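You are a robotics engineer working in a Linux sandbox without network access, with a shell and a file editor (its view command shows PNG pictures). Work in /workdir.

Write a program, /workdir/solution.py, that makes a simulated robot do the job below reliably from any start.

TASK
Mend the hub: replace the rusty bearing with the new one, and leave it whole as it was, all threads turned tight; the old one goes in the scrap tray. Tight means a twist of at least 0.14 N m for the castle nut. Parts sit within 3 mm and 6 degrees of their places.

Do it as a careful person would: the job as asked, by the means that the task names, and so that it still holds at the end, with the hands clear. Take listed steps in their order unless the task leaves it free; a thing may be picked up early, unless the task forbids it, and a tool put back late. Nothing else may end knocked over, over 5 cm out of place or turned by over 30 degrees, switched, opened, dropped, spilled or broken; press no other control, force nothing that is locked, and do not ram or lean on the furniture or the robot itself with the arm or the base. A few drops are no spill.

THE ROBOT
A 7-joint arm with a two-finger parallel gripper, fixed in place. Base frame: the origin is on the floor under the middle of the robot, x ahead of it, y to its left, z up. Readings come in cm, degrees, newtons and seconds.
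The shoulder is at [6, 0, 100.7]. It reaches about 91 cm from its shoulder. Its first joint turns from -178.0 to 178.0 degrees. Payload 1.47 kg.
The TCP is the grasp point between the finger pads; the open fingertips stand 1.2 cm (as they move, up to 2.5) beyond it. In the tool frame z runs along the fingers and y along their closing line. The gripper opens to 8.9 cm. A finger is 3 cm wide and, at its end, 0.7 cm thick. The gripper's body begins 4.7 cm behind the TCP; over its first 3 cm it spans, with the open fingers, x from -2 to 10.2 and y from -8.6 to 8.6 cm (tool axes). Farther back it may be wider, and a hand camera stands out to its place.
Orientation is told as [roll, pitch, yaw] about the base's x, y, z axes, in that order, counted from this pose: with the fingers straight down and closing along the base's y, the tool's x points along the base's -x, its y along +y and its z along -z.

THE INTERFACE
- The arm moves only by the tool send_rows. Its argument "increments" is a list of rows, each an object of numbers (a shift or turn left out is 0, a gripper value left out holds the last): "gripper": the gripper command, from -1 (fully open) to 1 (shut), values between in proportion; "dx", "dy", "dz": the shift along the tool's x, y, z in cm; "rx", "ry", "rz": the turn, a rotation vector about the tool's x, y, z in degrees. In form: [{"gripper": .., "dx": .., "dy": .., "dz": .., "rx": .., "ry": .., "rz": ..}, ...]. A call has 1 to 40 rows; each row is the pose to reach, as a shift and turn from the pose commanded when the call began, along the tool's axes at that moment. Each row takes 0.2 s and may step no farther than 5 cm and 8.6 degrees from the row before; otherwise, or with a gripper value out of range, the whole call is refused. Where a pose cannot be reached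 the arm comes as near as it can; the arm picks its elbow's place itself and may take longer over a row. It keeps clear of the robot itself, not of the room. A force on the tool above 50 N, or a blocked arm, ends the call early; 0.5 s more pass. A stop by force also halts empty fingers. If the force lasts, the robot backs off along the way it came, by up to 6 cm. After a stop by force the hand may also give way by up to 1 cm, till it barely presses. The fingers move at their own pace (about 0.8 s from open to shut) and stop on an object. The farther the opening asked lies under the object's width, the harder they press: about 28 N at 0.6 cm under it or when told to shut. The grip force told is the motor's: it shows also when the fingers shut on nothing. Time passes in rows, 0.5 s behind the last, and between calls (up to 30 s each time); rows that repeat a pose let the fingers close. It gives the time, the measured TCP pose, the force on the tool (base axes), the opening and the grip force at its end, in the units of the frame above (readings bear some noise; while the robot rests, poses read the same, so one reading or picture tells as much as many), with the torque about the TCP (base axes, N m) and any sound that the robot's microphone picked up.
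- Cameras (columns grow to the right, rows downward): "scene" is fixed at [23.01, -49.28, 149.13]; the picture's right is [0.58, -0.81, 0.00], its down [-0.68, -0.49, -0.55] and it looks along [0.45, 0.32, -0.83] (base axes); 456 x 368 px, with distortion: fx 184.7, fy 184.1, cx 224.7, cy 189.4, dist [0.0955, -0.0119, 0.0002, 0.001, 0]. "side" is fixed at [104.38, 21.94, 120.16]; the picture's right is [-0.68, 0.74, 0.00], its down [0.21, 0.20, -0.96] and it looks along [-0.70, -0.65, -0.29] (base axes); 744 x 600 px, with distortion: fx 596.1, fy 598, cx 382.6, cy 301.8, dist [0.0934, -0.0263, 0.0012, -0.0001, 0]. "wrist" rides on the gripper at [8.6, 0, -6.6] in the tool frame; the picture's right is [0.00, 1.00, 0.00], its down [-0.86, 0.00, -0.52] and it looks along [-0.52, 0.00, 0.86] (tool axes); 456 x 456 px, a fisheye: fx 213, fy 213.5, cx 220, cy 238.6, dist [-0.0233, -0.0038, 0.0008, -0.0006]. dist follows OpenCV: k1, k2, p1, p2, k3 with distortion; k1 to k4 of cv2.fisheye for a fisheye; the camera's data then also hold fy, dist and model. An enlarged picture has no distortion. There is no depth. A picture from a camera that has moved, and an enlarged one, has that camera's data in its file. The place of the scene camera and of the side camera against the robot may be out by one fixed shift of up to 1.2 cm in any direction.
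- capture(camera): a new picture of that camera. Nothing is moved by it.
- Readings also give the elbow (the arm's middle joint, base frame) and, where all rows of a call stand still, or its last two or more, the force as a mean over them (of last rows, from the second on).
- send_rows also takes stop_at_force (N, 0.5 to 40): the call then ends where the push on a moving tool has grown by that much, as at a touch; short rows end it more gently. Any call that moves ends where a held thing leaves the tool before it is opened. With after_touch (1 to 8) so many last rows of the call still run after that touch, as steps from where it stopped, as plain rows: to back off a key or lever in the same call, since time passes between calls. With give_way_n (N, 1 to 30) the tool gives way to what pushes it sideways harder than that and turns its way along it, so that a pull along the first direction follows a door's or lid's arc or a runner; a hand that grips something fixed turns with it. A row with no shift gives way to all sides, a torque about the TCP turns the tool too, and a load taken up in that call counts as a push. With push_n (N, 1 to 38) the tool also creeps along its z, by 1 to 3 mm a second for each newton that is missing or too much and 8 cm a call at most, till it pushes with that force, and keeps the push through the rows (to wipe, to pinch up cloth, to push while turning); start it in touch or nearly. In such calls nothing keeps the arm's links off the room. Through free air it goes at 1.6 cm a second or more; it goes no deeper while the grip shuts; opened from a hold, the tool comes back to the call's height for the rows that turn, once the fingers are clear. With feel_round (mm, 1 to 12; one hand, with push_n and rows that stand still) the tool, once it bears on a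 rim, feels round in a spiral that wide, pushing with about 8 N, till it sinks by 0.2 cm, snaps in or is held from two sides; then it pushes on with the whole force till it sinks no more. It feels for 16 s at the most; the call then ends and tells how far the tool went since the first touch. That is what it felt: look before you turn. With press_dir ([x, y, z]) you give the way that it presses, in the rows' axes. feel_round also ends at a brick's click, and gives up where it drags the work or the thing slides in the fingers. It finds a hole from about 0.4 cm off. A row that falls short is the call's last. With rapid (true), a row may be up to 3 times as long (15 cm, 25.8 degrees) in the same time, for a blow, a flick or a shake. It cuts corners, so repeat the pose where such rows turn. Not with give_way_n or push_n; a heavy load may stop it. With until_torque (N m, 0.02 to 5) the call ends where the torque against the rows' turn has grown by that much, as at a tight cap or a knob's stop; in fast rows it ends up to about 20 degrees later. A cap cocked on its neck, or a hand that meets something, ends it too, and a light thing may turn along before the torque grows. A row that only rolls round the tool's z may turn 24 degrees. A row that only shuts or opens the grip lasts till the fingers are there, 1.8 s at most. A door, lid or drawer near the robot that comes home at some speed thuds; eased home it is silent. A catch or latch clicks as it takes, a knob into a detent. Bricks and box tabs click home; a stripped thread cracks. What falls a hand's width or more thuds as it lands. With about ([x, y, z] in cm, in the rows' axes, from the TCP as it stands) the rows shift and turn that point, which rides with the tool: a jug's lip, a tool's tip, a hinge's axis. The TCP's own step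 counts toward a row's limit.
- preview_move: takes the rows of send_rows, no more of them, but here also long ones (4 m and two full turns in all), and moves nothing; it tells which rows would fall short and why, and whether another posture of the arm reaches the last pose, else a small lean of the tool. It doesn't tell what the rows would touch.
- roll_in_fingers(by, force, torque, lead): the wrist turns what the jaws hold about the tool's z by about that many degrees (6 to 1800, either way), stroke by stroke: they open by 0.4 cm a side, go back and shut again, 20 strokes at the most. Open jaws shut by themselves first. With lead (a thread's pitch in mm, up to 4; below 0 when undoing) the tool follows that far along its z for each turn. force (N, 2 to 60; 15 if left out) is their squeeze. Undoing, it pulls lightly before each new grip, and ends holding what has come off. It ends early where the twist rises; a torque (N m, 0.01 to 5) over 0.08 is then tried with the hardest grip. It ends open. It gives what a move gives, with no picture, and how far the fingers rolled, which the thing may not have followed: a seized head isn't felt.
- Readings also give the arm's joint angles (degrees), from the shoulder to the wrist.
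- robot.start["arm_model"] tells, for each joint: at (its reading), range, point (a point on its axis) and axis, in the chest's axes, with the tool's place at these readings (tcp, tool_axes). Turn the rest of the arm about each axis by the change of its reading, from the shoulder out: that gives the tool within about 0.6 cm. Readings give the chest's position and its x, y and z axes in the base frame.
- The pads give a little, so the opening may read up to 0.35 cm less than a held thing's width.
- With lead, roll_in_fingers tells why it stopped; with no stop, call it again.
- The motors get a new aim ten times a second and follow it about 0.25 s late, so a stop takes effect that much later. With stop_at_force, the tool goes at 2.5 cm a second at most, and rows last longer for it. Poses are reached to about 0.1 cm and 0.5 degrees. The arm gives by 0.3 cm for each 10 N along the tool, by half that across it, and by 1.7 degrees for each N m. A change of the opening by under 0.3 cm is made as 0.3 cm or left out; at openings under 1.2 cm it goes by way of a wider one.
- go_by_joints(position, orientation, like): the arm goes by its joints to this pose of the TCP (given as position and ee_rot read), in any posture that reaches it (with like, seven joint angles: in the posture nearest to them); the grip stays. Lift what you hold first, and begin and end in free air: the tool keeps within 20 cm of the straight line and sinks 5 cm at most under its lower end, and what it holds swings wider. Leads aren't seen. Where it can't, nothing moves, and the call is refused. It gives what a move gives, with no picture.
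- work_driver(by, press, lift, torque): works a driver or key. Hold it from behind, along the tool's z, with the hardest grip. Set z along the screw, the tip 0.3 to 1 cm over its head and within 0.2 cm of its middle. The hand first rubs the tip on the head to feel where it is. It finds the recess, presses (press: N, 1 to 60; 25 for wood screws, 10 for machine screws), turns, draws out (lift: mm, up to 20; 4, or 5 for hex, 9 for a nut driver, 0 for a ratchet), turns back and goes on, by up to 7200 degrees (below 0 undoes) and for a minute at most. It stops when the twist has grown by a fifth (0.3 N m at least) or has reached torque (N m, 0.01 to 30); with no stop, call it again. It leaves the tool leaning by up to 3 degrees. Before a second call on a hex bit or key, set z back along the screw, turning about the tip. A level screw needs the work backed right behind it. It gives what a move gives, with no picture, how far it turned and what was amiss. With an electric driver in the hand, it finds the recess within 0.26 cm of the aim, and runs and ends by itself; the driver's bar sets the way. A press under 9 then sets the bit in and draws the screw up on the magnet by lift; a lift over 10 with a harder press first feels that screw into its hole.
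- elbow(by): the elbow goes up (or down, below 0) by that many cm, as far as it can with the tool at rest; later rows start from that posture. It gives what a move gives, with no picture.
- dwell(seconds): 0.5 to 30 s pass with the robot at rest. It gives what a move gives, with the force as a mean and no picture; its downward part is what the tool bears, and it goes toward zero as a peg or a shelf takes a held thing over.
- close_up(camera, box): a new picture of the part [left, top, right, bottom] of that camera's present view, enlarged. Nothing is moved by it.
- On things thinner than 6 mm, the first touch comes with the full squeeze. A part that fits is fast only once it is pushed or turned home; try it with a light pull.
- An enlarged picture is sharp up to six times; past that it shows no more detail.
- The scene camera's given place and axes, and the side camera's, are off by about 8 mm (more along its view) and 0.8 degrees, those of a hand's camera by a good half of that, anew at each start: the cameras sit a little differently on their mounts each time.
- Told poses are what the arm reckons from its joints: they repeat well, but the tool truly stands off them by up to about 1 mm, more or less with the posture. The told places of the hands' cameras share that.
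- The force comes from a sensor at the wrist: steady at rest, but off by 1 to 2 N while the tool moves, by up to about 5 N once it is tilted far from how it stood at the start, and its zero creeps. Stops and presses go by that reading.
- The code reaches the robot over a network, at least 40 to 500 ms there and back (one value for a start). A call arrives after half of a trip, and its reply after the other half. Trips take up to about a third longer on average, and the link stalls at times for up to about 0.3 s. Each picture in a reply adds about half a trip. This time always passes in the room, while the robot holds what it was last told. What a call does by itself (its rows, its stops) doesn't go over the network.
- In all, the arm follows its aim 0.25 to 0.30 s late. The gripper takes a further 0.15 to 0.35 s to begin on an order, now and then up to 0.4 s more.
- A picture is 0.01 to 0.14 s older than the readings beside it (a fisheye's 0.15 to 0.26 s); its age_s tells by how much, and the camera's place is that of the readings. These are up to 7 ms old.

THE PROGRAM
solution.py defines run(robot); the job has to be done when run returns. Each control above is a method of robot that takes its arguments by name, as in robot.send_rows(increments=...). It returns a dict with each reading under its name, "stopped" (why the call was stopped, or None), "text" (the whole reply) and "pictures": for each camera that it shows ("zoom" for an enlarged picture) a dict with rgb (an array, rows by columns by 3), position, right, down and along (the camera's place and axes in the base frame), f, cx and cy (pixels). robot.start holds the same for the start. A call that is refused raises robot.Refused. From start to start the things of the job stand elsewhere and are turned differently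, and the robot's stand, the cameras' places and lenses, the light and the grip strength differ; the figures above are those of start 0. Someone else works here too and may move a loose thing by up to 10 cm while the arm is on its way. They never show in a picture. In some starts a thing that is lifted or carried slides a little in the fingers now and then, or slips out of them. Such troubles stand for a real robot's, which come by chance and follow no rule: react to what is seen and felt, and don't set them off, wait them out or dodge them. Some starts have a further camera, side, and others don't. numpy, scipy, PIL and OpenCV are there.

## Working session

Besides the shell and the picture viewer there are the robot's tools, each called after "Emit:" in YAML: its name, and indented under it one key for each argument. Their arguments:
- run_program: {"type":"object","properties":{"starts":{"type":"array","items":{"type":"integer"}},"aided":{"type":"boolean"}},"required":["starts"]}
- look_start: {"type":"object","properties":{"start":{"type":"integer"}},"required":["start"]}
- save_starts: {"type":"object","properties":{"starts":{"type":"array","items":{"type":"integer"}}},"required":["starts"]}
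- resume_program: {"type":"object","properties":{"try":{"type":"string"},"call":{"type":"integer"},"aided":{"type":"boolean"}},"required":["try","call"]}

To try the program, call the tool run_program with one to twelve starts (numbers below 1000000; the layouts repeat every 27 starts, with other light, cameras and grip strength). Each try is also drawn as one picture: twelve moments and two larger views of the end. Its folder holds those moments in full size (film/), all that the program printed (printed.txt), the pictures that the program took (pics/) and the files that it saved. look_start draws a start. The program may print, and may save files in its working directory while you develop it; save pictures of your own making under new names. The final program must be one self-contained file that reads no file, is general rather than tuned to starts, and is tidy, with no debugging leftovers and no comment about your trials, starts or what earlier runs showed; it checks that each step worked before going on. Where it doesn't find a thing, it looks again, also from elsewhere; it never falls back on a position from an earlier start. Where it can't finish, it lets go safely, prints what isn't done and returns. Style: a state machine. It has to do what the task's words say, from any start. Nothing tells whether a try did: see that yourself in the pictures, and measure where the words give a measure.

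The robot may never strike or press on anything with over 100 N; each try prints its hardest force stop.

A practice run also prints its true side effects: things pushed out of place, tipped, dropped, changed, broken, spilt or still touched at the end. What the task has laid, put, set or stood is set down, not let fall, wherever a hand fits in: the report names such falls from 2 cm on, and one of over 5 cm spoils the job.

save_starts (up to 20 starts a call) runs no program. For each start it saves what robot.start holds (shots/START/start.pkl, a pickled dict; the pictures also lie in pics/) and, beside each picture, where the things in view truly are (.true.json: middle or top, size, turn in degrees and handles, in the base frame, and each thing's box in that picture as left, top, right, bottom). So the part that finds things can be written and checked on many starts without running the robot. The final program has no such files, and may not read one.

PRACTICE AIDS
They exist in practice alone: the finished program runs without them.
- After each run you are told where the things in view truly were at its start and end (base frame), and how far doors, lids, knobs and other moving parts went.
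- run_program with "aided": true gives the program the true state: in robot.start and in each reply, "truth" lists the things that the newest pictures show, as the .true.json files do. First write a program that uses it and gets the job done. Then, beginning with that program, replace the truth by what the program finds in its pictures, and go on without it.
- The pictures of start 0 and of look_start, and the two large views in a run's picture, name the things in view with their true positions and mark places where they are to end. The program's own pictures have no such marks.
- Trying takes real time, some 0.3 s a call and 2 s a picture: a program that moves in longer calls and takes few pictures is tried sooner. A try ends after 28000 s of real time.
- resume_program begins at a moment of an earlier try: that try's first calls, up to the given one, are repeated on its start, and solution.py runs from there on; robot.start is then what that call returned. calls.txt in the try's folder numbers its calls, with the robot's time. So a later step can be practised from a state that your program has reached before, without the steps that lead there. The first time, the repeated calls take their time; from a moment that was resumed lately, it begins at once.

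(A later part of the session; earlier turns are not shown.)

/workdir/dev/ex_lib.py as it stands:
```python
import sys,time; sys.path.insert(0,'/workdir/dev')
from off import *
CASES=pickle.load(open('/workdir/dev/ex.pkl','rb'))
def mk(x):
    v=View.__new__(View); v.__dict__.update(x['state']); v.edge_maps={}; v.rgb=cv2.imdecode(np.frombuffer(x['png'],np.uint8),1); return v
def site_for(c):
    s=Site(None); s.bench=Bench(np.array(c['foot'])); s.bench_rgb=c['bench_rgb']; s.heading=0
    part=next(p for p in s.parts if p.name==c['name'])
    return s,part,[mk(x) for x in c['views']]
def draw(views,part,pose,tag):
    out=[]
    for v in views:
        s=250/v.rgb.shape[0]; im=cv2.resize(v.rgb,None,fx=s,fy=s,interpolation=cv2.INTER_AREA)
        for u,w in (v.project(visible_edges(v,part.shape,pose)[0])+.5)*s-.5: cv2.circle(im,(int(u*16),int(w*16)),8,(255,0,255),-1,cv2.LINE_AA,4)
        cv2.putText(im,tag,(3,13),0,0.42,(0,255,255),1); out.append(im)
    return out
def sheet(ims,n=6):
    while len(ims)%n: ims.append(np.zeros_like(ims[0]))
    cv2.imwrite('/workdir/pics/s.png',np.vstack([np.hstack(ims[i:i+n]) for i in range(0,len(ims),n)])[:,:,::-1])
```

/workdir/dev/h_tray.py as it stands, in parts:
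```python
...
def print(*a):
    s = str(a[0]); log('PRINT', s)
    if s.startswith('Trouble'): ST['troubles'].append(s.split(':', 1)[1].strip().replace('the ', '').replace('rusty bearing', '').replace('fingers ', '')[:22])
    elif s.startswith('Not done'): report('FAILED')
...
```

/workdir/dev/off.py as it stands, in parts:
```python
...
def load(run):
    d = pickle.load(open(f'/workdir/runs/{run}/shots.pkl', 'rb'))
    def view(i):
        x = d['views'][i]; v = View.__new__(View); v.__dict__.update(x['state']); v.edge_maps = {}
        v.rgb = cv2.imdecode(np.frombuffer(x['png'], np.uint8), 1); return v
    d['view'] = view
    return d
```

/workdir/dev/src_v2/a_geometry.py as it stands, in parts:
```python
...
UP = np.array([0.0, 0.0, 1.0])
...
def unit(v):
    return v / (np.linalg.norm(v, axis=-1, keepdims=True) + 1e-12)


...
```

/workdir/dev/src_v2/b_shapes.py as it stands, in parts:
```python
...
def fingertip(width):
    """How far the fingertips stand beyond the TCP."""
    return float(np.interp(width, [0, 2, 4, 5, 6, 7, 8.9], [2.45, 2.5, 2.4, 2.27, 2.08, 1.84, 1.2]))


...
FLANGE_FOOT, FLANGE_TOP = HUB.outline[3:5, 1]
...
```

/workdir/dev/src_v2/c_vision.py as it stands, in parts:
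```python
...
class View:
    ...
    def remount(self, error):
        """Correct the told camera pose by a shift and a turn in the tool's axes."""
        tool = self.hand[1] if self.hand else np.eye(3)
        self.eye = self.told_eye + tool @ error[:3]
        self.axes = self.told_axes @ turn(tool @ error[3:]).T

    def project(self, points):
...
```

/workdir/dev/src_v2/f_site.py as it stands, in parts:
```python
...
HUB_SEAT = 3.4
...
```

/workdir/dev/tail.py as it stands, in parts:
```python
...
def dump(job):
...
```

```bash
cd /workdir; cat dev/off.py; cat > dev/cal_collect.py <<'E'
import sys,glob,re; sys.path.insert(0,'/workdir/dev')
from off import *
out={}
for f in sorted(glob.glob('/workdir/runs/*/shots.pkl'),reverse=True):
    st=int(f.split('start')[1].split('/')[0])
    if st in out: continue
    try: d=pickle.load(open(f,'rb'))
    except Exception as e: continue
    vs=[v for v in d.get('views',[]) if v['tag']=='find_hub' and not v['state']['fisheye'] and v['fits']]
    if len(vs)<7: continue
    vs=vs[-6:]
    tr=None
    for v in d['views']:
        if 'flanged hub body' in v['truth'] and v['tag'] in('find_hub','map_bench'): tr=v['truth']['flanged hub body']['centre']; break
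    out[st]=dict(run=f.split('/')[3],views=vs,truth=tr)
    print(st,f,tr,flush=True)
pickle.dump(out,open('/workdir/dev/cal.pkl','wb'))
E
python dev/cal_collect.py | tail -70
```

```text
import pickle, sys, glob
for f in sorted(glob.glob('/workdir/src/*.py')): exec(open(f).read())
SH = dict(cap=CAP, nut=NUT, hub=HUB, brg=BEARING, washer=WASHER, lock=LOCK_WASHER, outer=OUTER_BEARING, spindle=SPINDLE)
TN = dict(cap=['dust cap'], nut=['castle nut'], hub=['flanged hub body'], brg=['rusty bearing', 'new bearing'], washer=['spindle washer'], lock=['toothed lock washer'], outer=['outer bearing'])
np.set_printoptions(precision=2, suppress=True, linewidth=200)
def load(run):
    d = pickle.load(open(f'/workdir/runs/{run}/shots.pkl', 'rb'))
    def view(i):
        x = d['views'][i]; v = View.__new__(View); v.__dict__.update(x['state']); v.edge_maps = {}
        v.rgb = cv2.imdecode(np.frombuffer(x['png'], np.uint8), 1); return v
    d['view'] = view
    return d
149 /workdir/runs/072_start149/shots.pkl [69.3, -26.9, 80.6]
7 /workdir/runs/067_start7/shots.pkl [65.8, -30.4, 80.6]
4 /workdir/runs/067_start4/shots.pkl [62.2, -33.9, 80.6]
32 /workdir/runs/067_start32/shots.pkl [65.8, -30.4, 80.6]
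28 /workdir/runs/067_start28/shots.pkl [63.0, 25.0, 80.6]
27 /workdir/runs/067_start27/shots.pkl [62.2, -41.0, 80.6]
23 /workdir/runs/067_start23/shots.pkl [58.7, -37.5, 80.6]
17 /workdir/runs/067_start17/shots.pkl [65.8, -30.4, 80.6]
10 /workdir/runs/067_start10/shots.pkl [65.8, -30.4, 80.6]
9 /workdir/runs/066_start9/shots.pkl [63.0, 10.0, 80.6]
6 /workdir/runs/066_start6/shots.pkl [63.0, 30.0, 80.6]
30 /workdir/runs/066_start30/shots.pkl [58.7, -44.5, 80.6]
22 /workdir/runs/066_start22/shots.pkl [69.3, -26.9, 80.6]
5 /workdir/runs/065_start5/shots.pkl [65.8, -30.4, 80.6]
3 /workdir/runs/065_start3/shots.pkl [58.7, -44.5, 80.6]
24 /workdir/runs/065_start24/shots.pkl [58.7, -37.5, 80.6]
20 /workdir/runs/065_start20/shots.pkl [63.0, 20.0, 80.6]
1 /workdir/runs/065_start1/shots.pkl [63.0, 25.0, 80.6]
0 /workdir/runs/065_start0/shots.pkl [62.2, -41.0, 80.6]
135 /workdir/runs/061_start135/shots.pkl [62.2, -41.0, 80.6]
132 /workdir/runs/061_start132/shots.pkl [58.7, -37.5, 80.6]
8 /workdir/runs/058_start8/shots.pkl [63.0, 20.0, 80.6]
18 /workdir/runs/058_start18/shots.pkl [63.0, 25.0, 80.6]
16 /workdir/runs/051_start16/shots.pkl [62.2, -41.0, 80.6]
12 /workdir/runs/051_start12/shots.pkl [63.0, 20.0, 80.6]
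123 /workdir/runs/050_start123/shots.pkl None
122 /workdir/runs/050_start122/shots.pkl None
121 /workdir/runs/050_start121/shots.pkl None
120 /workdir/runs/050_start120/shots.pkl None
119 /workdir/runs/050_start119/shots.pkl None
118 /workdir/runs/050_start118/shots.pkl None
117 /workdir/runs/050_start117/shots.pkl None
116 /workdir/runs/050_start116/shots.pkl None
21 /workdir/runs/040_start21/shots.pkl [63.0, 15.0, 80.6]
14 /workdir/runs/040_start14/shots.pkl [69.3, -26.9, 80.6]
115 /workdir/runs/039_start115/shots.pkl [65.8, -30.4, 80.6]
114 /workdir/runs/039_start114/shots.pkl [63.0, 30.0, 80.6]
113 /workdir/runs/039_start113/shots.pkl [65.8, -30.4, 80.6]
112 /workdir/runs/039_start112/shots.pkl [62.2, -33.9, 80.6]
111 /workdir/runs/039_start111/shots.pkl [58.7, -44.5, 80.6]
109 /workdir/runs/039_start109/shots.pkl [63.0, 25.0, 80.6]
108 /workdir/runs/039_start108/shots.pkl [62.2, -41.0, 80.6]
103 /workdir/runs/038_start103/shots.pkl [69.3, -26.9, 80.6]
102 /workdir/runs/038_start102/shots.pkl [63.0, 15.0, 80.6]
101 /workdir/runs/038_start101/shots.pkl [63.0, 20.0, 80.6]
34 /workdir/runs/034_start34/shots.pkl [65.8, -30.4, 80.6]
26 /workdir/runs/034_start26/shots.pkl [68.0, 25.0, 80.6]
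25 /workdir/runs/034_start25/shots.pkl [65.8, -30.4, 80.6]
19 /workdir/runs/033_start19/shots.pkl [63.0, 20.0, 80.6]
13 /workdir/runs/033_start13/shots.pkl [58.7, -37.5, 80.6]
53 /workdir/runs/031_start53/shots.pkl [68.0, 25.0, 80.6]
41 /workdir/runs/031_start41/shots.pkl [69.3, -26.9, 80.6]
15 /workdir/runs/030_start15/shots.pkl [68.0, 25.0, 80.6]
11 /workdir/runs/030_start11/shots.pkl [25.0, -63.0, 80.6]
```

```bash
cd /workdir; cat runs/071_start149/pics/012_zoom.json; echo; cat runs/071_start149/pics/013_wrist.json; echo; cat > dev/cal1.py <<'E'
import sys; sys.path.insert(0,'/workdir/dev')
from ex_lib import *
D=pickle.load(open('/workdir/dev/cal.pkl','rb'))
LAY={}
for st,c in D.items():
    if c['truth']: LAY[st%27]=c['truth']
def solve(views,S,prior,sig=0.04,known=None,depth=0.75):
    rows,m=[np.eye(6,9)/np.array(prior)[:,None]],[np.zeros(6)]
    for v,s in zip(views,S):
        tool,ray=v.hand[1],s-v.eye
        w=(np.eye(3)-depth*np.outer(unit(ray),unit(ray)))/sig
        rows.append(w@np.hstack([tool,np.cross(tool.T,ray).T*math.pi/180,-np.eye(3)])); m.append(-w@s)
    if known is not None:
        rows.append(np.hstack([np.zeros((3,6)),np.eye(3)])/0.01); m.append(known/0.01)
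    A,b=np.vstack(rows),np.concatenate(m)
    x=np.linalg.lstsq(A,b,rcond=None)[0]
    return x[:6],x[6:],sig*np.abs(A@x-b)[6:6+3*len(views)].max(),np.sqrt(np.diag(np.linalg.inv(A.T@A)))
if __name__=='__main__':
  for st,c in sorted(D.items()):
    views=[mk(x) for x in c['views']]
    for v in views: v.remount(np.zeros(6))
    S=[]
    for x in c['views']:
        f=x['fits'][1]; S.append(f[1]+f[2]@(FLANGE_TOP*UP))
    T=np.array([*LAY[st%27][:2],74+HUB_SEAT+FLANGE_TOP])
    e,p,m,sd=solve(views,S,[0.5]*6); e2,p2,m2,sd2=solve(views,S,[5]*6); e3,p3,m3,_=solve(views,S,[5]*6,known=T)
    print(st,'%.2f'%m,p-T,'| free %.2f'%m2,p2-T,'| known %.2f'%m3,e3)
  print(sd,sd2)
E
python dev/cal1.py
```

```text
{"position": [56.03, -12.14, 117.3], "right": [-0.7049, -0.7093, -0.0031], "down": [-0.6969, 0.6917, 0.1898], "along": [-0.1324, 0.1359, -0.9818], "f": 555.7, "cx": 227.8, "cy": 711.3, "age_s": 0.174}
{"position": [56.03, -12.14, 117.3], "right": [-0.7049, -0.7093, -0.0032], "down": [-0.6969, 0.6917, 0.1898], "along": [-0.1324, 0.136, -0.9818], "f": 213.0, "cx": 220.0, "cy": 238.6, "fy": 213.5, "dist": [-0.0233, -0.0038, 0.0008, -0.0006], "model": "fisheye", "age_s": 0.191}
0 0.02 [ 0.09 -0.02  0.1 ] | free 0.01 [ 0.09 -0.02  0.11] | known 0.07 [-0.02  0.76  0.23 -0.34  0.29  0.28]
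1 0.02 [-0.    0.01  0.01] | free 0.02 [-0.    0.01  0.02] | known 0.02 [-0.5   0.35  0.02  0.69  0.2  -0.12]
3 0.03 [-0.12 -0.26  0.08] | free 0.03 [-0.11 -0.25  0.09] | known 0.18 [-0.11 -0.32  0.09 -0.6   0.11 -0.99]
4 0.03 [-0.08 -0.04  0.06] | free 0.03 [-0.08 -0.04  0.05] | known 0.07 [ 0.01  0.06  0.04  0.29 -0.32  0.01]
5 0.03 [-0.05 -0.1   0.05] | free 0.03 [-0.04 -0.09  0.03] | known 0.08 [ 0.29 -0.39  0.67 -0.15 -0.13 -0.37]
6 0.03 [-0.04 -0.07  0.04] | free 0.02 [-0.04 -0.07  0.07] | known 0.07 [-0.16 -0.63 -0.35 -0.02  0.51 -0.02]
7 0.03 [-0.04 -0.11  0.02] | free 0.03 [-0.04 -0.11  0.01] | known 0.09 [-0.49 -0.2   0.94  0.04  0.02 -0.2 ]
8 0.02 [-0.02  0.02 -0.  ] | free 0.02 [-0.02  0.02  0.02] | known 0.03 [ 0.01  0.45 -0.61  0.26  0.16 -0.29]
9 0.03 [ 0.03 -0.01  0.07] | free 0.03 [ 0.03 -0.01  0.06] | known 0.06 [-0.24 -0.29  0.34 -0.03 -0.05  0.13]
10 0.03 [-0.04 -0.02 -0.02] | free 0.03 [-0.04 -0.02 -0.02] | known 0.05 [ 0.35 -0.2  -0.48 -0.43 -0.02  0.21]
11 0.03 [ 0.06  0.11 -0.1 ] | free 0.03 [ 0.06  0.11 -0.11] | known 0.12 [ 0.02  0.3   0.66 -0.36  0.17  0.31]
12 0.03 [-0.1  -0.13 -0.16] | free 0.03 [-0.1  -0.13 -0.15] | known 0.13 [-0.08  0.07 -0.56 -0.47  0.17 -0.04]
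13 0.04 [-0.06  0.13 -0.1 ] | free 0.03 [-0.05  0.13 -0.08] | known 0.12 [ 0.07  0.15  0.17 -0.11  0.62 -0.32]
14 0.02 [ 0.03  0.01 -0.  ] | free 0.02 [0.03 0.02 0.  ] | known 0.03 [-1.18 -0.06  0.68 -0.15  0.21  0.38]
15 0.03 [0.01 0.01 0.01] | free 0.03 [ 0.01  0.01 -0.  ] | known 0.03 [ 0.42  0.18  0.43 -0.21  0.02  0.24]
16 0.03 [0.22 0.04 0.05] | free 0.03 [0.22 0.05 0.04] | known 0.15 [-0.4  -0.04  0.5  -0.08 -0.17 -0.6 ]
17 0.03 [-0.14 -0.06 -0.  ] | free 0.03 [-0.14 -0.06 -0.  ] | known 0.10 [-0.09 -0.    0.07 -0.11  0.1  -0.27]
18 0.02 [ 0.01 -0.07 -0.01] | free 0.02 [ 0.02 -0.07 -0.01] | known 0.04 [ 0.17  0.25 -0.04  0.14  0.06 -0.72]
19 0.02 [0.01 0.04 0.02] | free 0.02 [0.01 0.04 0.04] | known 0.03 [ 0.11 -0.   -0.65 -0.07  0.38  0.44]
20 0.06 [-0.08  0.05 -0.22] | free 0.05 [-0.08  0.05 -0.21] | known 0.11 [ 0.15 -0.12 -0.79 -0.25  0.06 -0.02]
21 0.03 [0.12 0.05 0.04] | free 0.03 [0.11 0.05 0.05] | known 0.10 [-0.18 -0.07 -0.66  0.01 -0.18 -0.3 ]
22 0.02 [-0.06 -0.01 -0.01] | free 0.02 [-0.06 -0.01  0.01] | known 0.04 [ 0.02  0.49 -0.3   0.08  0.2   0.33]
23 0.03 [-0.02  0.04 -0.03] | free 0.02 [-0.02  0.04 -0.04] | known 0.05 [-0.04  0.23 -0.21  0.35 -0.22  0.57]
24 0.05 [-0.12 -0.02 -0.02] | free 0.05 [-0.13 -0.02 -0.01] | known 0.09 [-1.14 -0.13  0.77  0.25  0.5   0.01]
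25 0.03 [ 0.01  0.06 -0.03] | free 0.04 [ 0.01  0.06 -0.02] | known 0.06 [ 0.06  0.68 -1.    0.21 -0.36  0.14]
26 0.02 [ 0.05 -0.1   0.05] | free 0.02 [ 0.05 -0.1   0.07] | known 0.09 [ 0.04  0.04 -0.34  0.06  0.31 -0.16]
27 0.03 [ 0.15 -0.05  0.18] | free 0.03 [ 0.15 -0.05  0.19] | known 0.15 [ 0.12  0.02  0.22  0.4   0.21 -0.12]
28 0.02 [ 0.06 -0.08 -0.06] | free 0.02 [ 0.06 -0.08 -0.06] | known 0.07 [-0.47 -0.22  0.51  0.23  0.15  0.06]
30 0.02 [-0.01  0.05  0.05] | free 0.02 [-0.01  0.06  0.07] | known 0.04 [-0.04 -0.15 -0.06 -0.06  0.32 -0.25]
32 0.03 [ 0.    0.03 -0.03] | free 0.03 [ 0.    0.03 -0.02] | known 0.04 [ 0.07  0.17 -0.12 -0.25  0.13 -0.05]
34 0.02 [-0.04  0.04  0.04] | free 0.02 [-0.04  0.04  0.03] | known 0.05 [-0.41 -0.02  0.19 -0.36 -0.33  0.02]
41 0.03 [0.07 0.02 0.1 ] | free 0.03 [0.07 0.01 0.12] | known 0.07 [ 0.38  0.68 -0.41 -0.19  0.17  0.12]
53 0.04 [-0.05 -0.04  0.01] | free 0.04 [-0.05 -0.04  0.01] | known 0.06 [-0.08  0.32  0.06  0.01 -0.06 -0.2 ]
101 0.02 [-0.    0.02 -0.01] | free 0.02 [-0.    0.02 -0.01] | known 0.02 [ 0.13  0.05  0.45 -0.07  0.1  -0.22]
102 0.03 [ 0.03 -0.01 -0.02] | free 0.03 [ 0.03 -0.01 -0.01] | known 0.03 [ 0.08  0.16 -0.19  0.27  0.32  0.06]
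103 0.03 [0.02 0.04 0.01] | free 0.02 [0.02 0.05 0.03] | known 0.05 [-0.23 -0.25 -0.59 -0.    0.23 -0.37]
108 0.02 [ 0.01 -0.02 -0.06] | free 0.02 [ 0.01 -0.03 -0.04] | known 0.02 [ 0.43  0.38 -0.47 -0.08  0.42 -0.33]
109 0.02 [ 0.01  0.01 -0.03] | free 0.02 [ 0.01  0.01 -0.01] | known 0.02 [ 0.04 -0.1  -0.65 -0.5   0.42  0.3 ]
111 0.03 [-0.04 -0.1   0.06] | free 0.01 [-0.05 -0.1   0.08] | known 0.09 [-1.22 -0.07  0.73  0.22  0.59  0.37]
112 0.02 [ 0.05 -0.03  0.02] | free 0.02 [ 0.05 -0.03  0.03] | known 0.05 [ 0.05 -0.29  0.22 -0.28  0.26 -0.31]
113 0.03 [-0.02 -0.02 -0.  ] | free 0.02 [-0.02 -0.01 -0.  ] | known 0.03 [-0.56 -0.14  0.8  -0.49  0.36 -0.18]
114 0.03 [ 0.05 -0.22  0.04] | free 0.04 [ 0.05 -0.22  0.04] | known 0.17 [-0.32 -0.5   0.04  0.18  0.01 -0.37]
115 0.03 [ 0.   -0.02  0.06] | free 0.03 [ 0.   -0.02  0.08] | known 0.03 [-0.15 -0.19 -0.71  0.26  0.05 -0.48]
116 0.03 [-0.    0.01  0.06] | free 0.03 [-0.    0.01  0.06] | known 0.03 [ 0.12  0.08 -0.25  0.63 -0.14 -0.5 ]
117 0.04 [0.07 0.02 0.16] | free 0.04 [0.07 0.02 0.17] | known 0.07 [ 0.06  0.17  0.04  0.2  -0.22 -0.16]
118 0.04 [-0.02  0.04  0.02] | free 0.03 [-0.02  0.04  0.01] | known 0.04 [-0.22  0.32  0.59  0.06 -0.14 -0.03]
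119 0.03 [ 0.06 -0.03  0.13] | free 0.02 [ 0.06 -0.03  0.15] | known 0.05 [-0.14 -0.56  0.    0.09  0.2   0.05]
120 0.02 [-0.05 -0.02 -0.05] | free 0.02 [-0.05 -0.03 -0.04] | known 0.05 [-0.26 -0.39  0.07 -0.2   0.47  0.47]
121 0.03 [ 0.   -0.04  0.09] | free 0.02 [-0.   -0.05  0.11] | known 0.04 [ 0.32  0.38 -0.35 -0.64  0.33 -0.  ]
122 0.03 [-0.    0.06  0.01] | free 0.03 [-0.    0.06  0.01] | known 0.05 [ 0.2   0.86 -0.32 -0.22 -0.13 -0.17]
123 0.03 [-0.02 -0.09 -0.02] | free 0.02 [-0.02 -0.08 -0.01] | known 0.07 [-0.85 -0.45  0.06 -0.1   0.13 -0.44]
132 0.03 [-0.01  0.01  0.01] | free 0.03 [-0.01  0.01  0.02] | known 0.03 [ 0.11 -0.11 -0.25 -0.14  0.2   0.29]
135 0.02 [-0.09  0.11 -0.1 ] | free 0.02 [-0.09  0.11 -0.1 ] | known 0.12 [-0.54 -0.    0.06  0.11  0.08 -0.1 ]
149 0.11 [-0.01  0.46  0.03] | free 0.10 [-0.    0.46  0.07] | known 0.38 [-0.27 -0.02 -0.12 -1.49  0.74 -0.22]
[0.09 0.1  0.08 0.15 0.17 0.16 0.03 0.03 0.09] [0.1  0.11 0.08 0.16 0.19 0.17 0.03 0.03 0.09]
```

```bash
cd /workdir; sed -n '/STATE map_bench/,$p' runs/072_start149/log.txt | grep -E "STATE|PRINT|fit (fit_turned|see_axis|look|check_grasp)|foot|> (pick|release)|< examine" | grep -v "moved \[-\?0\. \+-\?0\. \+-\?0\. *\]" | cut -c1-170 | awk '!(/check_grasp/ && (c++%3))' | head -70
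```

```text
STATE map_bench t 138.3
 < examine True
STATE take_cap_off t 173.3
 > pick dust cap 0.0 t 173.3
    fit fit_turned cap s 0.465 [ 69.51 -26.01  83.3 ] moved [ 0.22  0.43 -0.03] tilt 0 yaw 0 err [ 0.21  0.89 -0.  ] true tilt 0 yaw -135.0 #49
    fit check_grasp cap s 0.052 [ 69.57 -25.89  89.22] moved [0.09 0.09 0.77] tilt 0 yaw 0 err [-0.04  0.5   3.12] true tilt 1 yaw -134.0 #50
    fit check_grasp cap s 0.136 [ 69.64 -25.53  90.16] moved [0.15 0.01 0.17] tilt 2 yaw 0 err [-0.03  0.92  4.05] true tilt 1 yaw -134.0 #50
    fit check_grasp cap s 0.085 [63.09 -6.14 78.04] moved [ 0.17 -0.08  0.24] tilt 0 yaw 0 err [-0.41  1.16  2.54] true tilt 31 yaw -135.0 #51
    fit check_grasp cap s 0.074 [62.96 -6.45 77.76] moved [ 0.1  -0.08 -0.01] tilt 0 yaw 0 err [-0.54  0.85  2.76] true tilt 28 yaw -135.0 #52
PRINT Trouble with taking the dust cap off: something is under the dust cap
STATE recover something is under the dust cap t 224.0
    fit check_grasp cap s 0.058 [62.82 -6.35 80.08] moved [0.08 0.08 0.99] tilt 0 yaw -0 err [-0.59  0.94  3.18] true tilt 28 yaw -135.0 #53
    fit check_grasp cap s 0.177 [62.41 -5.7  81.97] moved [ 0.32 -0.15  0.18] tilt 0 yaw 0 err [-0.99  1.58  5.07] true tilt 28 yaw -135.0 #53
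    fit check_grasp cap s 0.093 [53.32 -2.11 77.27] moved [-0.18  0.36 -0.21] tilt 0 yaw -0 err [-0.59  1.21  1.87] true tilt 29 yaw -135.0 #54
    fit check_grasp cap s 0.092 [53.4  -2.12 77.08] moved [-0.02  0.25 -0.13] tilt 0 yaw -0 err [-0.51  1.09  2.08] true tilt 27 yaw -135.0 #55
 > release t 244.3
STATE take_cap_off t 257.4
 > pick dust cap 0.0 t 257.4
 < examine False
 < examine True
    fit fit_turned cap s 0.360 [55.02 -3.51 74.2 ] moved [0.16 0.14 0.  ] tilt 2 yaw 2 err [0.26 0.65 0.2 ] true tilt 0 yaw -132.0 #64
    fit check_grasp cap s 0.093 [55.1  -3.38 78.85] moved [ 0.06  0.06 -0.19] tilt 0 yaw 2 err [-0.1   0.31  0.05] true tilt 0 yaw -131.0 #65
    fit check_grasp cap s 0.266 [54.92 -2.72 78.14] moved [ 0.26 -0.13  0.47] tilt 3 yaw 2 err [-0.19  0.89 -0.66] true tilt 0 yaw -131.0 #65
    fit check_grasp cap s 0.176 [56.88 -2.99 76.68] moved [-0.73  0.95 -1.59] tilt 0 yaw 2 err [-0.53  1.2  -0.62] true tilt 0 yaw -131.0 #66
    fit check_grasp cap s 0.107 [57.62 -3.96 74.26] moved [ 0.27 -0.11  0.35] tilt 0 yaw 2 err [0.22 0.14 0.26] true tilt 0 yaw -131.0 #67
 > release t 366.4
    fit fit_turned cap s 0.359 [57.61 -3.48 74.03] moved [0.29 0.42 0.  ] tilt 0 yaw 2 err [0.21 0.62 0.03] true tilt 0 yaw -131.0 #68
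STATE take_nut_off t 372.8
 > pick castle nut 0.0 t 372.8
    fit look spindle s 0.403 [ 69.46 -26.04  74.03] moved [0.17 0.41 0.  ] tilt 0 yaw 0  #69
    fit see_axis spindle s 0.291 [ 69.62 -26.17  74.03] moved [0.33 0.28 0.  ] tilt 0 yaw 0  #70
   foot [ 69.62 -26.17  74.03] heading -44.699167481666855 mount [-0.45 -0.27 -0.07 -1.49  0.7  -0.59]
    fit look spindle s 0.386 [ 69.5  -26.06  74.03] moved [-0.13  0.1   0.  ] tilt 0 yaw 0  #71
    fit check_grasp nut s 0.059 [ 69.16 -26.72  88.51] moved [-0.06 -0.06 -0.04] tilt 1 yaw 165 err [-0.12  0.19 -0.2 ] true tilt 1 yaw -133.0 #72
    fit check_grasp nut s 0.074 [ 69.28 -26.81  88.42] moved [ 0.12 -0.09 -0.09] tilt 2 yaw 165 err [-0.03  0.11 -0.29] true tilt 1 yaw -133.0 #72
    fit check_grasp nut s 0.087 [ 51.05 -28.56  77.06] moved [-0.81  0.86 -0.45] tilt 1 yaw -15 err [-0.56  0.95 -0.65] true tilt 2 yaw 45.0 #73
    fit check_grasp nut s 0.053 [ 51.87 -29.43  73.37] moved [ 0.02 -0.02  0.03] tilt 1 yaw -16 err [ 0.27  0.08 -0.65] true tilt 2 yaw 45.0 #74
 > release t 614.0
STATE take_hub_off t 620.1
 > pick hub 0.0 t 620.1
    fit see_axis spindle s 0.555 [ 69.58 -25.98  74.03] moved [-0.05  0.18  0.  ] tilt 0 yaw 0  #76
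   foot [ 69.6  -26.07  74.03] heading -44.699167481666855 mount [-0.45 -0.27 -0.07 -1.49  0.7  -0.59]
    fit check_grasp hub s 0.123 [ 69.48 -25.97  89.24] moved [0.04 0.04 0.81] tilt 1 yaw -40 err [-0.12  0.5   0.79] true tilt 1 yaw -135.0 #78
    fit check_grasp hub s 0.209 [ 69.81 -25.98  89.73] moved [0.05 0.01 0.02] tilt 1 yaw -46 err [0.17 0.54 1.28] true tilt 1 yaw -135.0 #78
    fit check_grasp hub s 0.165 [ 61.1  -37.33  78.43] moved [ 0.3  -0.15  0.27] tilt 1 yaw -42 err [0.3  0.44 0.98] true tilt 1 yaw -135.0 #79
    fit check_grasp hub s 0.182 [ 61.14 -37.56  75.2 ] moved [ 0.27 -0.06  0.32] tilt 0 yaw -37 err [0.25 0.33 1.15] true tilt 0 yaw -136.0 #80
 > release t 675.4
STATE scrap_old_bearing t 681.7
 > pick rusty bearing 0.0 t 688.5
    fit see_axis spindle s 0.219 [ 69.55 -26.3   74.03] moved [-0.05 -0.23  0.  ] tilt 0 yaw 0  #83
   foot [ 69.55 -26.3   74.03] heading -44.699167481666855 mount [-0.45 -0.27 -0.07 -1.49  0.7  -0.59]
    fit fit_turned brg s 0.185 [ 69.64 -26.21  77.78] moved [0.1  0.1  0.34] tilt 0 yaw 0 err [0.34 0.59 0.38] true tilt 0 yaw -136.0 #84
    fit fit_turned brg s 0.274 [ 69.54 -26.31  77.92] moved [-0.01 -0.01  0.19] tilt 0 yaw 0 err [0.24 0.49 0.52] true tilt 0 yaw -136.0 #85
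    fit fit_turned brg s 0.180 [ 69.58 -26.27  77.88] moved [ 0.04  0.04 -0.04] tilt 0 yaw 0 err [0.28 0.53 0.48] true tilt 0 yaw -136.0 #86
    fit fit_turned brg s 0.257 [ 69.53 -26.32  78.13] moved [-0.02 -0.02  0.4 ] tilt 0 yaw 0 err [0.23 0.48 0.73] true tilt 0 yaw -136.0 #87
    fit fit_turned brg s 0.213 [ 69.64 -26.21  78.47] moved [0.1  0.1  0.34] tilt 0 yaw 0 err [0.34 0.59 1.07] true tilt 0 yaw -136.0 #88
    fit check_grasp brg s 0.108 [ 69.65 -26.19  88.92] moved [0.02 0.02 0.42] tilt 1 yaw -0 err [-0.15  0.31  1.62] true tilt 3 yaw -134.0 #89
    fit check_grasp brg s 0.155 [ 69.73 -25.96  88.84] moved [-0.11  0.33  0.01] tilt 7 yaw -0 err [-0.01  0.47  1.54] true tilt 3 yaw -134.0 #89
    fit check_grasp brg s 0.108 [ 48.16 -42.13  77.93] moved [ 0.22 -0.03 -1.09] tilt 0 yaw -0 err [0.16 0.37 1.13] true tilt 3 yaw -134.0 #90
    fit check_grasp brg s 0.085 [ 48.41 -42.67  75.31] moved [ 0.37 -0.42 -0.13] tilt 1 yaw 0 err [ 0.4  -0.17  0.91] true tilt 0 yaw -134.0 #91
 > release t 775.0
    fit fit_turned brg s 0.372 [ 48.47 -42.22  74.43] moved [0.49 0.08 0.  ] tilt 0 yaw -0 err [0.37 0.28 0.03] true tilt 0 yaw -134.0 #92
PRINT The hub is mended.
```

```bash
cd /workdir; python - <<'E'
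import pickle,numpy as np
np.set_printoptions(precision=3,suppress=True,linewidth=200)
for s in (14,0,32):
    st=pickle.load(open(f'shots/{s}/start.pkl','rb'))
    print(s,{k:v for k,v in st.items() if k not in('pictures','text','truth')})
E
grep -m12 "^  send\|^  go_b" runs/072_start149/log.txt | cut -c1-200;  grep -m12 "^  send\|^  go_b" runs/040_start14/log.txt | cut -c1-200
```

```text
14 {'stopped': None, 't': 0.0, 'position': [48.12, -22.53, 111.69], 'ee_rot': [0.0, 0.0, 0.0], 'wrist_force': [0.0, 0.0, 0.0], 'wrist_torque': [0.0, 0.0, 0.0], 'grip_width': 8.89, 'finger_force': 0.0, 'joint angles': [-24.8, 0.8, -3.3, 91.4, 0.0, 87.8, 151.8], 'elbow': [10.98, -2.59, 129.89], 'chest position': [-0.0, 0.0, 100.71], 'chest axes': [[1.0, 0.0, 0.0], [0.0, 1.0, 0.0], [0.0, 0.0, 1.0]], 'arm_model': {'at': [-24.79, 0.75, -3.35, 91.45, 0.0, 87.8, 151.85], 'range': [[-175.0, 175.0], [-116.0, 118.0], [-175.0, 175.0], [-3.0, 181.0], [-175.0, 175.0], [-95.0, 178.0], [-175.0, 175.0]], 'point': [[6.0, 0.0, 0.0], [6.0, 0.0, 0.0], [6.35, -0.16, 29.3], [10.98, -2.64, 29.23], [41.42, -18.91, 35.66], [41.42, -18.91, 35.66], [48.12, -22.51, 25.96]], 'axis': [[0.0, 0.0, 1.0], [0.4193, 0.9078, 0.0], [0.012, -0.0055, 0.9999], [0.4716, 0.8818, -0.0008], [0.8811, -0.4713, -0.0384], [0.4716, 0.8818, -0.0007], [-0.0003, -0.0006, -1.0]], 'slides': [False, False, False, False, False, False, False], 'tcp': [48.12, -22.52, 10.98], 'tool_axes': [[-1.0, -0.0002, 0.0003], [-0.0002, 1.0, -0.0006], [-0.0003, -0.0006, -1.0]]}}
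0 {'stopped': None, 't': 0.0, 'position': [39.01, 3.32, 108.07], 'ee_rot': [0.1, 0.0, 0.0], 'wrist_force': [0.0, 0.0, 0.0], 'wrist_torque': [0.0, 0.0, 0.0], 'grip_width': 8.88, 'finger_force': 0.1, 'joint angles': [74.8, -47.9, -43.9, 122.7, -31.0, 94.9, -141.0], 'elbow': [4.51, -19.51, 123.2], 'chest position': [-0.0, 0.0, 100.69], 'chest axes': [[1.0, 0.0, 0.0], [0.0, 1.0, 0.0], [0.0, 0.0, 1.0]], 'arm_model': {'at': [74.8, -47.86, -43.88, 122.75, -31.03, 94.91, -141.04], 'range': [[-175.0, 175.0], [-116.0, 118.0], [-175.0, 175.0], [-3.0, 181.0], [-175.0, 175.0], [-95.0, 178.0], [-175.0, 175.0]], 'point': [[6.0, 0.0, 0.0], [6.0, 0.0, 0.0], [0.3, -20.97, 19.66], [4.48, -19.47, 22.47], [33.07, -1.48, 32.04], [33.07, -1.48, 32.04], [38.99, 3.31, 22.35]], 'axis': [[0.0, 0.0, 1.0], [-0.965, 0.2623, 0.0], [-0.1945, -0.7155, 0.671], [-0.5735, 0.6379, 0.514], [0.7745, 0.6266, 0.0865], [-0.6291, 0.7774, 0.0006], [0.0004, 0.0011, -1.0]], 'slides': [False, False, False, False, False, False, False], 'tcp': [38.99, 3.33, 7.37], 'tool_axes': [[-1.0, -0.0004, -0.0004], [-0.0004, 1.0, 0.0011], [0.0004, 0.0011, -1.0]]}}
32 {'stopped': None, 't': 0.0, 'position': [44.6, -11.61, 109.33], 'ee_rot': [0.0, 0.0, 0.0], 'wrist_force': [0.0, 0.0, 0.0], 'wrist_torque': [0.0, 0.0, 0.0], 'grip_width': 8.87, 'finger_force': 0.0, 'joint angles': [-43.3, -15.8, 22.5, 111.1, 6.0, 83.6, 157.7], 'elbow': [5.0, 3.7, 130.19], 'chest position': [0.02, -0.02, 100.7], 'chest axes': [[1.0, 0.0, 0.0], [0.0, 1.0, 0.0], [0.0, 0.0, 1.0]], 'arm_model': {'at': [-43.27, -15.77, 22.47, 111.14, 6.02, 83.56, 157.71], 'range': [[-175.0, 175.0], [-116.0, 118.0], [-175.0, 175.0], [-3.0, 181.0], [-175.0, 175.0], [-95.0, 178.0], [-175.0, 175.0]], 'point': [[6.0, 0.0, 0.0], [6.0, 0.0, 0.0], [0.2, 5.46, 28.2], [4.98, 3.72, 29.52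], [37.59, -8.75, 33.31], [37.59, -8.75, 33.31], [44.62, -11.62, 23.61]], 'axis': [[0.0, 0.0, 1.0], [0.6855, 0.7281, 0.0], [-0.1979, 0.1863, 0.9624], [0.3656, 0.9249, -0.1039], [0.9196, -0.3762, -0.1128], [0.3787, 0.9255, 0.0003], [-0.0004, 0.0005, -1.0]], 'slides': [False, False, False, False, False, False, False], 'tcp': [44.61, -11.61, 8.63], 'tool_axes': [[-1.0, -0.0007, 0.0004], [-0.0006, 1.0, 0.0005], [-0.0004, 0.0005, -1.0]]}}
  go_b 0  t: 5.8 p [47.03,-18.81,108.01] r [-0.1,35.1,155.2] F [0.4,-0.2,0.5] T [0.03,0.09,0.0] w 8.89 ff 0.1 j [-60.6,-35.0,30.9,139.0,31.8,39.5,-23.2]  
  send 6  t: 11.0 p [51.87,-8.04,108.17] r [0.0,20.0,135.2] F [-0.1,-0.3,0.0] T [0.04,-0.01,0.0] w 8.89 ff 0.0 j [-75.5,-32.8,56.5,118.7,20.8,62.9,18.9]  miss [-0.07 -0.01  0.04]
  send 7  t: 16.0 p [53.96,-10.16,100.09] r [0.4,50.0,135.5] F [0.2,0.3,0.5] T [0.01,0.06,-0.04] w 8.89 ff 0.0 j [-76.6,-44.7,73.1,146.2,29.0,12.5,23.8]  miss [-0.1  -0.01 -0.04]
  send 15  t: 22.5 p [51.89,-26.38,101.06] r [0.2,20.1,-160.0] F [0.3,0.1,-0.1] T [-0.02,0.04,0.0] w 8.89 ff 0.1 j [-53.2,1.5,17.4,112.4,19.4,56.0,-65.3]  miss [-0.07  0.03 -0.07]
  send 14  t: 28.9 p [62.53,-18.64,96.1] r [0.3,29.9,135.5] F [0.2,0.0,0.1] T [0.0,0.03,-0.03] w 8.89 ff 0.1 j [-33.7,9.9,19.1,115.9,-33.8,32.6,54.3]  miss [-0.03 -0.02 -0.03]
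  send 7  t: 33.9 p [63.47,-19.6,98.07] r [0.0,0.0,135.2] F [0.2,0.0,0.1] T [-0.01,0.04,-0.01] w 8.89 ff 0.0 j [-38.2,29.4,26.7,78.1,-13.2,75.6,33.5]  miss [-0.08  0.01 -0.06]
  send 15  t: 40.5 p [70.29,-7.96,101.05] r [0.1,20.3,70.2] F [0.2,-0.2,0.0] T [0.03,0.01,-0.01] w 8.89 ff 0.0 j [-2.8,50.8,9.3,35.7,-26.2,101.3,109.9]  miss [-0.03  0.05 -0.08]
  send 3  t: 44.3 p [70.28,-7.97,101.05] r [0.2,20.2,70.2] F [0.2,-0.3,0.1] mF [0.16,-0.32,0.04] T [0.06,0.01,-0.01] w 8.89 ff 0.2 j [-2.8,50.8,9.3,35.8,-26.2,101.3,109.9]  miss [-0.04  0.04 -0.08]
  send 2  t: 45.5 p [70.28,-7.97,101.05] r [0.2,20.2,70.2] F [0.1,-0.3,0.1] mF [0.15,-0.35,0.07] T [0.05,-0.01,-0.01] w 8.89 ff 0.1 j [-2.8,50.8,9.3,35.8,-26.2,101.3,109.9]  miss [-0.04  0.04 -0.08]
  send 2  t: 46.8 p [70.28,-7.97,101.05] r [0.1,20.2,70.2] F [0.2,-0.4,0.0] mF [0.15,-0.35,0.07] T [0.07,0.02,-0.02] w 8.89 ff 0.0 j [-2.8,50.8,9.3,35.8,-26.2,101.3,109.9]  miss [-0.04  0.04 -0.08]
  send 8  t: 49.2 p [51.9,-8.03,108.05] r [0.1,20.2,70.2] F [0.4,-0.3,0.1] T [0.05,0.06,-0.04] w 8.89 ff 0.1 j [-10.5,2.0,10.6,96.8,-19.2,88.6,111.7]  miss [-0.04 -0.   -0.08]
  go_b 0  t: 51.7 p [51.92,-8.0,108.08] r [0.0,20.0,134.9] F [0.5,-0.2,0.1] T [0.04,0.07,-0.02] w 8.89 ff 0.0 j [-38.8,-17.6,30.1,119.4,-3.5,59.8,37.7]  
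  go_b 0  t: 5.9 p [48.64,-17.59,108.03] r [0.0,34.9,157.7] F [-0.1,-0.2,0.4] T [0.05,0.01,0.03] w 8.89 ff 0.0 j [6.8,-30.9,-25.8,138.0,-24.2,36.9,17.6]  
  send 7  t: 11.7 p [52.04,-9.5,109.16] r [-0.2,20.1,135.3] F [-0.7,0.0,0.5] T [0.02,-0.07,0.02] w 8.89 ff 0.0 j [6.4,-15.0,-11.2,117.2,-17.5,62.7,45.9]  miss [ 0.06  0.01 -0.02]
  send 7  t: 16.9 p [54.13,-11.65,101.18] r [0.0,50.0,135.1] F [-0.2,-0.1,0.3] T [0.03,0.02,0.04] w 8.89 ff 0.0 j [-7.6,-15.7,0.2,140.4,-68.5,30.0,91.8]  miss [ 0.02 -0.04 -0.  ]
  send 15  t: 24.0 p [52.08,-27.92,102.11] r [-0.1,20.1,-159.8] F [-0.4,-0.1,0.2] T [0.01,-0.04,0.01] w 8.89 ff 0.1 j [69.0,-13.8,-100.5,108.9,3.1,56.4,-54.9]  miss [-0.02 -0.03 -0.07]
  send 14  t: 30.8 p [62.77,-20.11,97.16] r [-0.2,30.0,135.3] F [-0.2,0.0,0.2] T [0.01,-0.02,0.02] w 8.89 ff 0.0 j [115.2,-15.0,-128.4,113.0,-43.9,37.6,58.7]  miss [ 0.12 -0.07 -0.02]
  send 7  t: 36.0 p [63.62,-21.05,99.19] r [-0.1,0.2,135.4] F [-0.2,0.2,0.2] T [-0.02,-0.02,-0.01] w 8.89 ff 0.0 j [126.8,-37.5,-129.2,73.4,-28.5,81.7,40.0]  miss [-0.03 -0.03  0.01]
  send 15  t: 43.2 p [70.39,-9.45,102.14] r [0.0,20.0,70.4] F [-0.3,0.2,0.3] T [-0.02,-0.04,0.02] w 8.89 ff 0.0 j [173.8,-59.0,-149.3,20.8,-46.0,109.9,108.6]  miss [ 0.03 -0.07 -0.04]
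  send 5  t: 48.7 p [70.79,-0.07,101.91] r [0.0,20.2,85.0] F [-0.3,0.2,-0.2] T [-0.04,-0.04,0.01] w 8.89 ff 0.0 j [168.9,-51.4,-130.7,43.3,-55.4,104.1,112.0]  miss [ 0.06 -0.06 -0.09]
  send 11  t: 54.3 p [51.67,-9.27,103.92] r [0.0,10.1,135.0] F [-0.4,0.5,0.7] T [-0.06,-0.04,-0.01] w 8.89 ff 0.1 j [71.6,-29.4,-66.2,115.0,-36.2,74.1,61.1]  miss [ 0.03 -0.05 -0.08]
  send 11  t: 59.9 p [42.51,-28.36,101.97] r [0.1,20.1,-175.3] F [-0.5,0.3,0.2] T [-0.04,-0.05,-0.03] w 8.89 ff 0.0 j [51.0,-66.9,-64.6,122.8,-55.7,76.8,-3.6]  miss [ 0.05 -0.04 -0.03]
  send 11  t: 65.6 p [63.68,-21.28,104.03] r [-0.1,20.0,135.0] F [-0.5,-0.1,-0.4] T [0.0,-0.08,0.02] w 8.89 ff 0.0 j [103.2,-38.9,-97.4,91.3,-55.4,72.7,56.6]  miss [ 0.01 -0.05  0.03]
  send 6  t: 74.2 p [58.26,-22.31,92.04] r [0.0,0.2,135.0] F [0.0,0.0,0.2] T [0.0,0.01,0.01] w 8.89 ff 0.0 j [101.7,-48.8,-102.8,94.4,-48.9,77.3,51.6]  miss [ 0.01 -0.01  0.04]
```

```bash
cd /workdir; cat > dev/fing1.py <<'E'
import sys; sys.path.insert(0,'/workdir/dev')
from ex_lib import *
ims=[]
for run in ('072_start149','067_start7','067_start4','040_start14'):
    d=load(run)
    ws=[i for i,x in enumerate(d['views']) if x['state']['fisheye'] and x['tag']=='map_bench']
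    v=d['view'](ws[-1]); 
    s=3; im=cv2.resize(v.rgb[230:400,40:420],None,fx=s,fy=s,interpolation=cv2.INTER_CUBIC)
    im=(255*(im/255.)**0.55).astype(np.uint8)
    p,a,w=v.hand; tip=fingertip(w)
    for sg in(1,-1):
        loc=np.array([[x,sg*y,z] for x in(-1.5,1.5) for y in(w/2,w/2+0.7) for z in(tip,tip-4)])
        for u,t in (v.project(p+loc@a.T)-[40,230]+.5)*s-.5: cv2.circle(im,(int(u*16),int(t*16)),30,(255,0,255),-1,cv2.LINE_AA,4)
    cv2.putText(im,run,(3,20),0,0.7,(0,255,255),2); ims.append(im)
cv2.imwrite('/workdir/pics/s.png',np.vstack(ims[:3])[:,:,::-1])
E
python dev/fing1.py
```

```text
(no output)
```

View /workdir/pics/s.png

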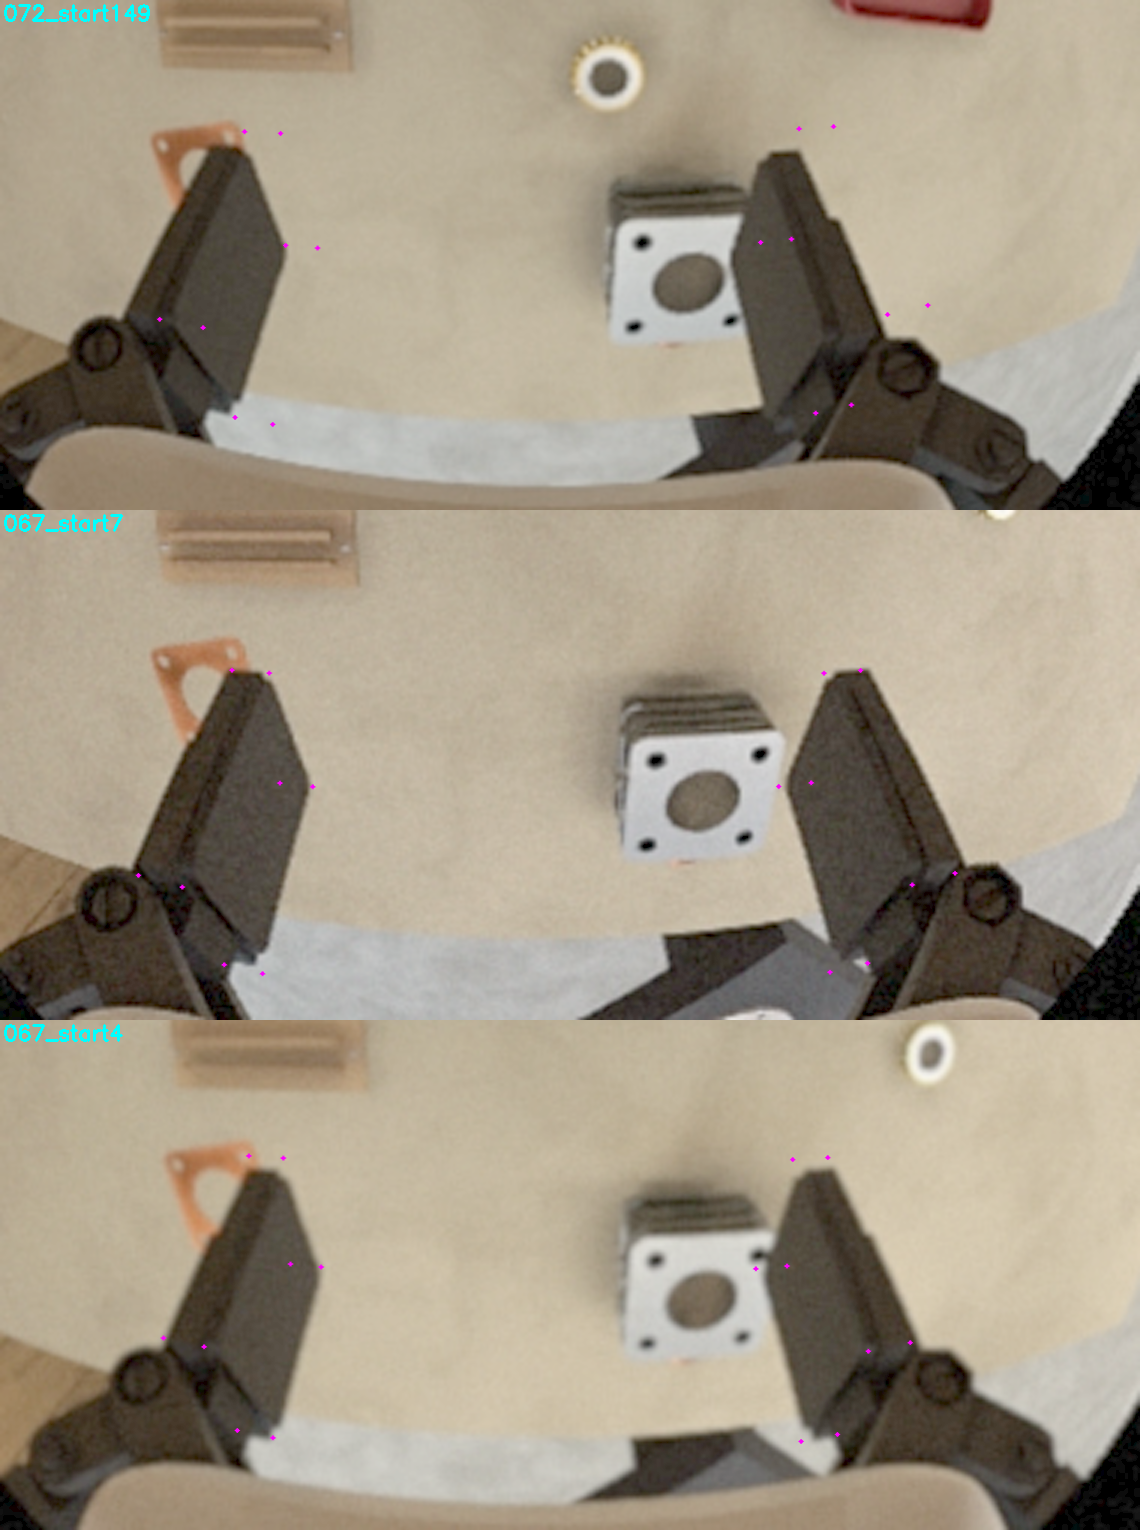

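```bash
cd /workdir; cat > dev/fin_collect.py <<'E'
import sys,glob,re; sys.path.insert(0,'/workdir/dev')
from ex_lib import *
D=pickle.load(open('/workdir/dev/cal.pkl','rb'))
for st,c in D.items():
    d=pickle.load(open(f'/workdir/runs/{c["run"]}/shots.pkl','rb'))
    c['wide']=[v for v in d['views'] if v['tag']=='find_hub' and v['state']['fisheye']][-6:]
pickle.dump(D,open('/workdir/dev/cal.pkl','wb'))
E
python dev/fin_collect.py; cat > dev/fing2.py <<'E'
import sys; sys.path.insert(0,'/workdir/dev')
from ex_lib import *
D=pickle.load(open('/workdir/dev/cal.pkl','rb'))
ims=[]
for st in (7,22,116,14):
    vs=[mk(x) for x in D[st]['wide']]
    med=np.median([v.rgb for v in vs],0).astype(np.uint8)
    s=4; im=cv2.resize(med[240:400,40:420],None,fx=s,fy=s,interpolation=cv2.INTER_CUBIC)
    im=(255*(im/255.)**0.55).astype(np.uint8); ims.append(im); print([v.hand[2] for v in vs])
cv2.imwrite('/workdir/pics/s.png',np.vstack(ims[:2])[:,:,::-1])
E
python dev/fing2.py
```

```text
[8.88, 8.88, 8.88, 8.88, 8.88, 8.88]
[8.88, 8.88, 8.88, 8.88, 8.88, 8.88]
[8.88, 8.88, 8.88, 8.88, 8.88, 8.88]
[8.89, 8.89, 8.89, 8.89, 8.89, 8.89]
```

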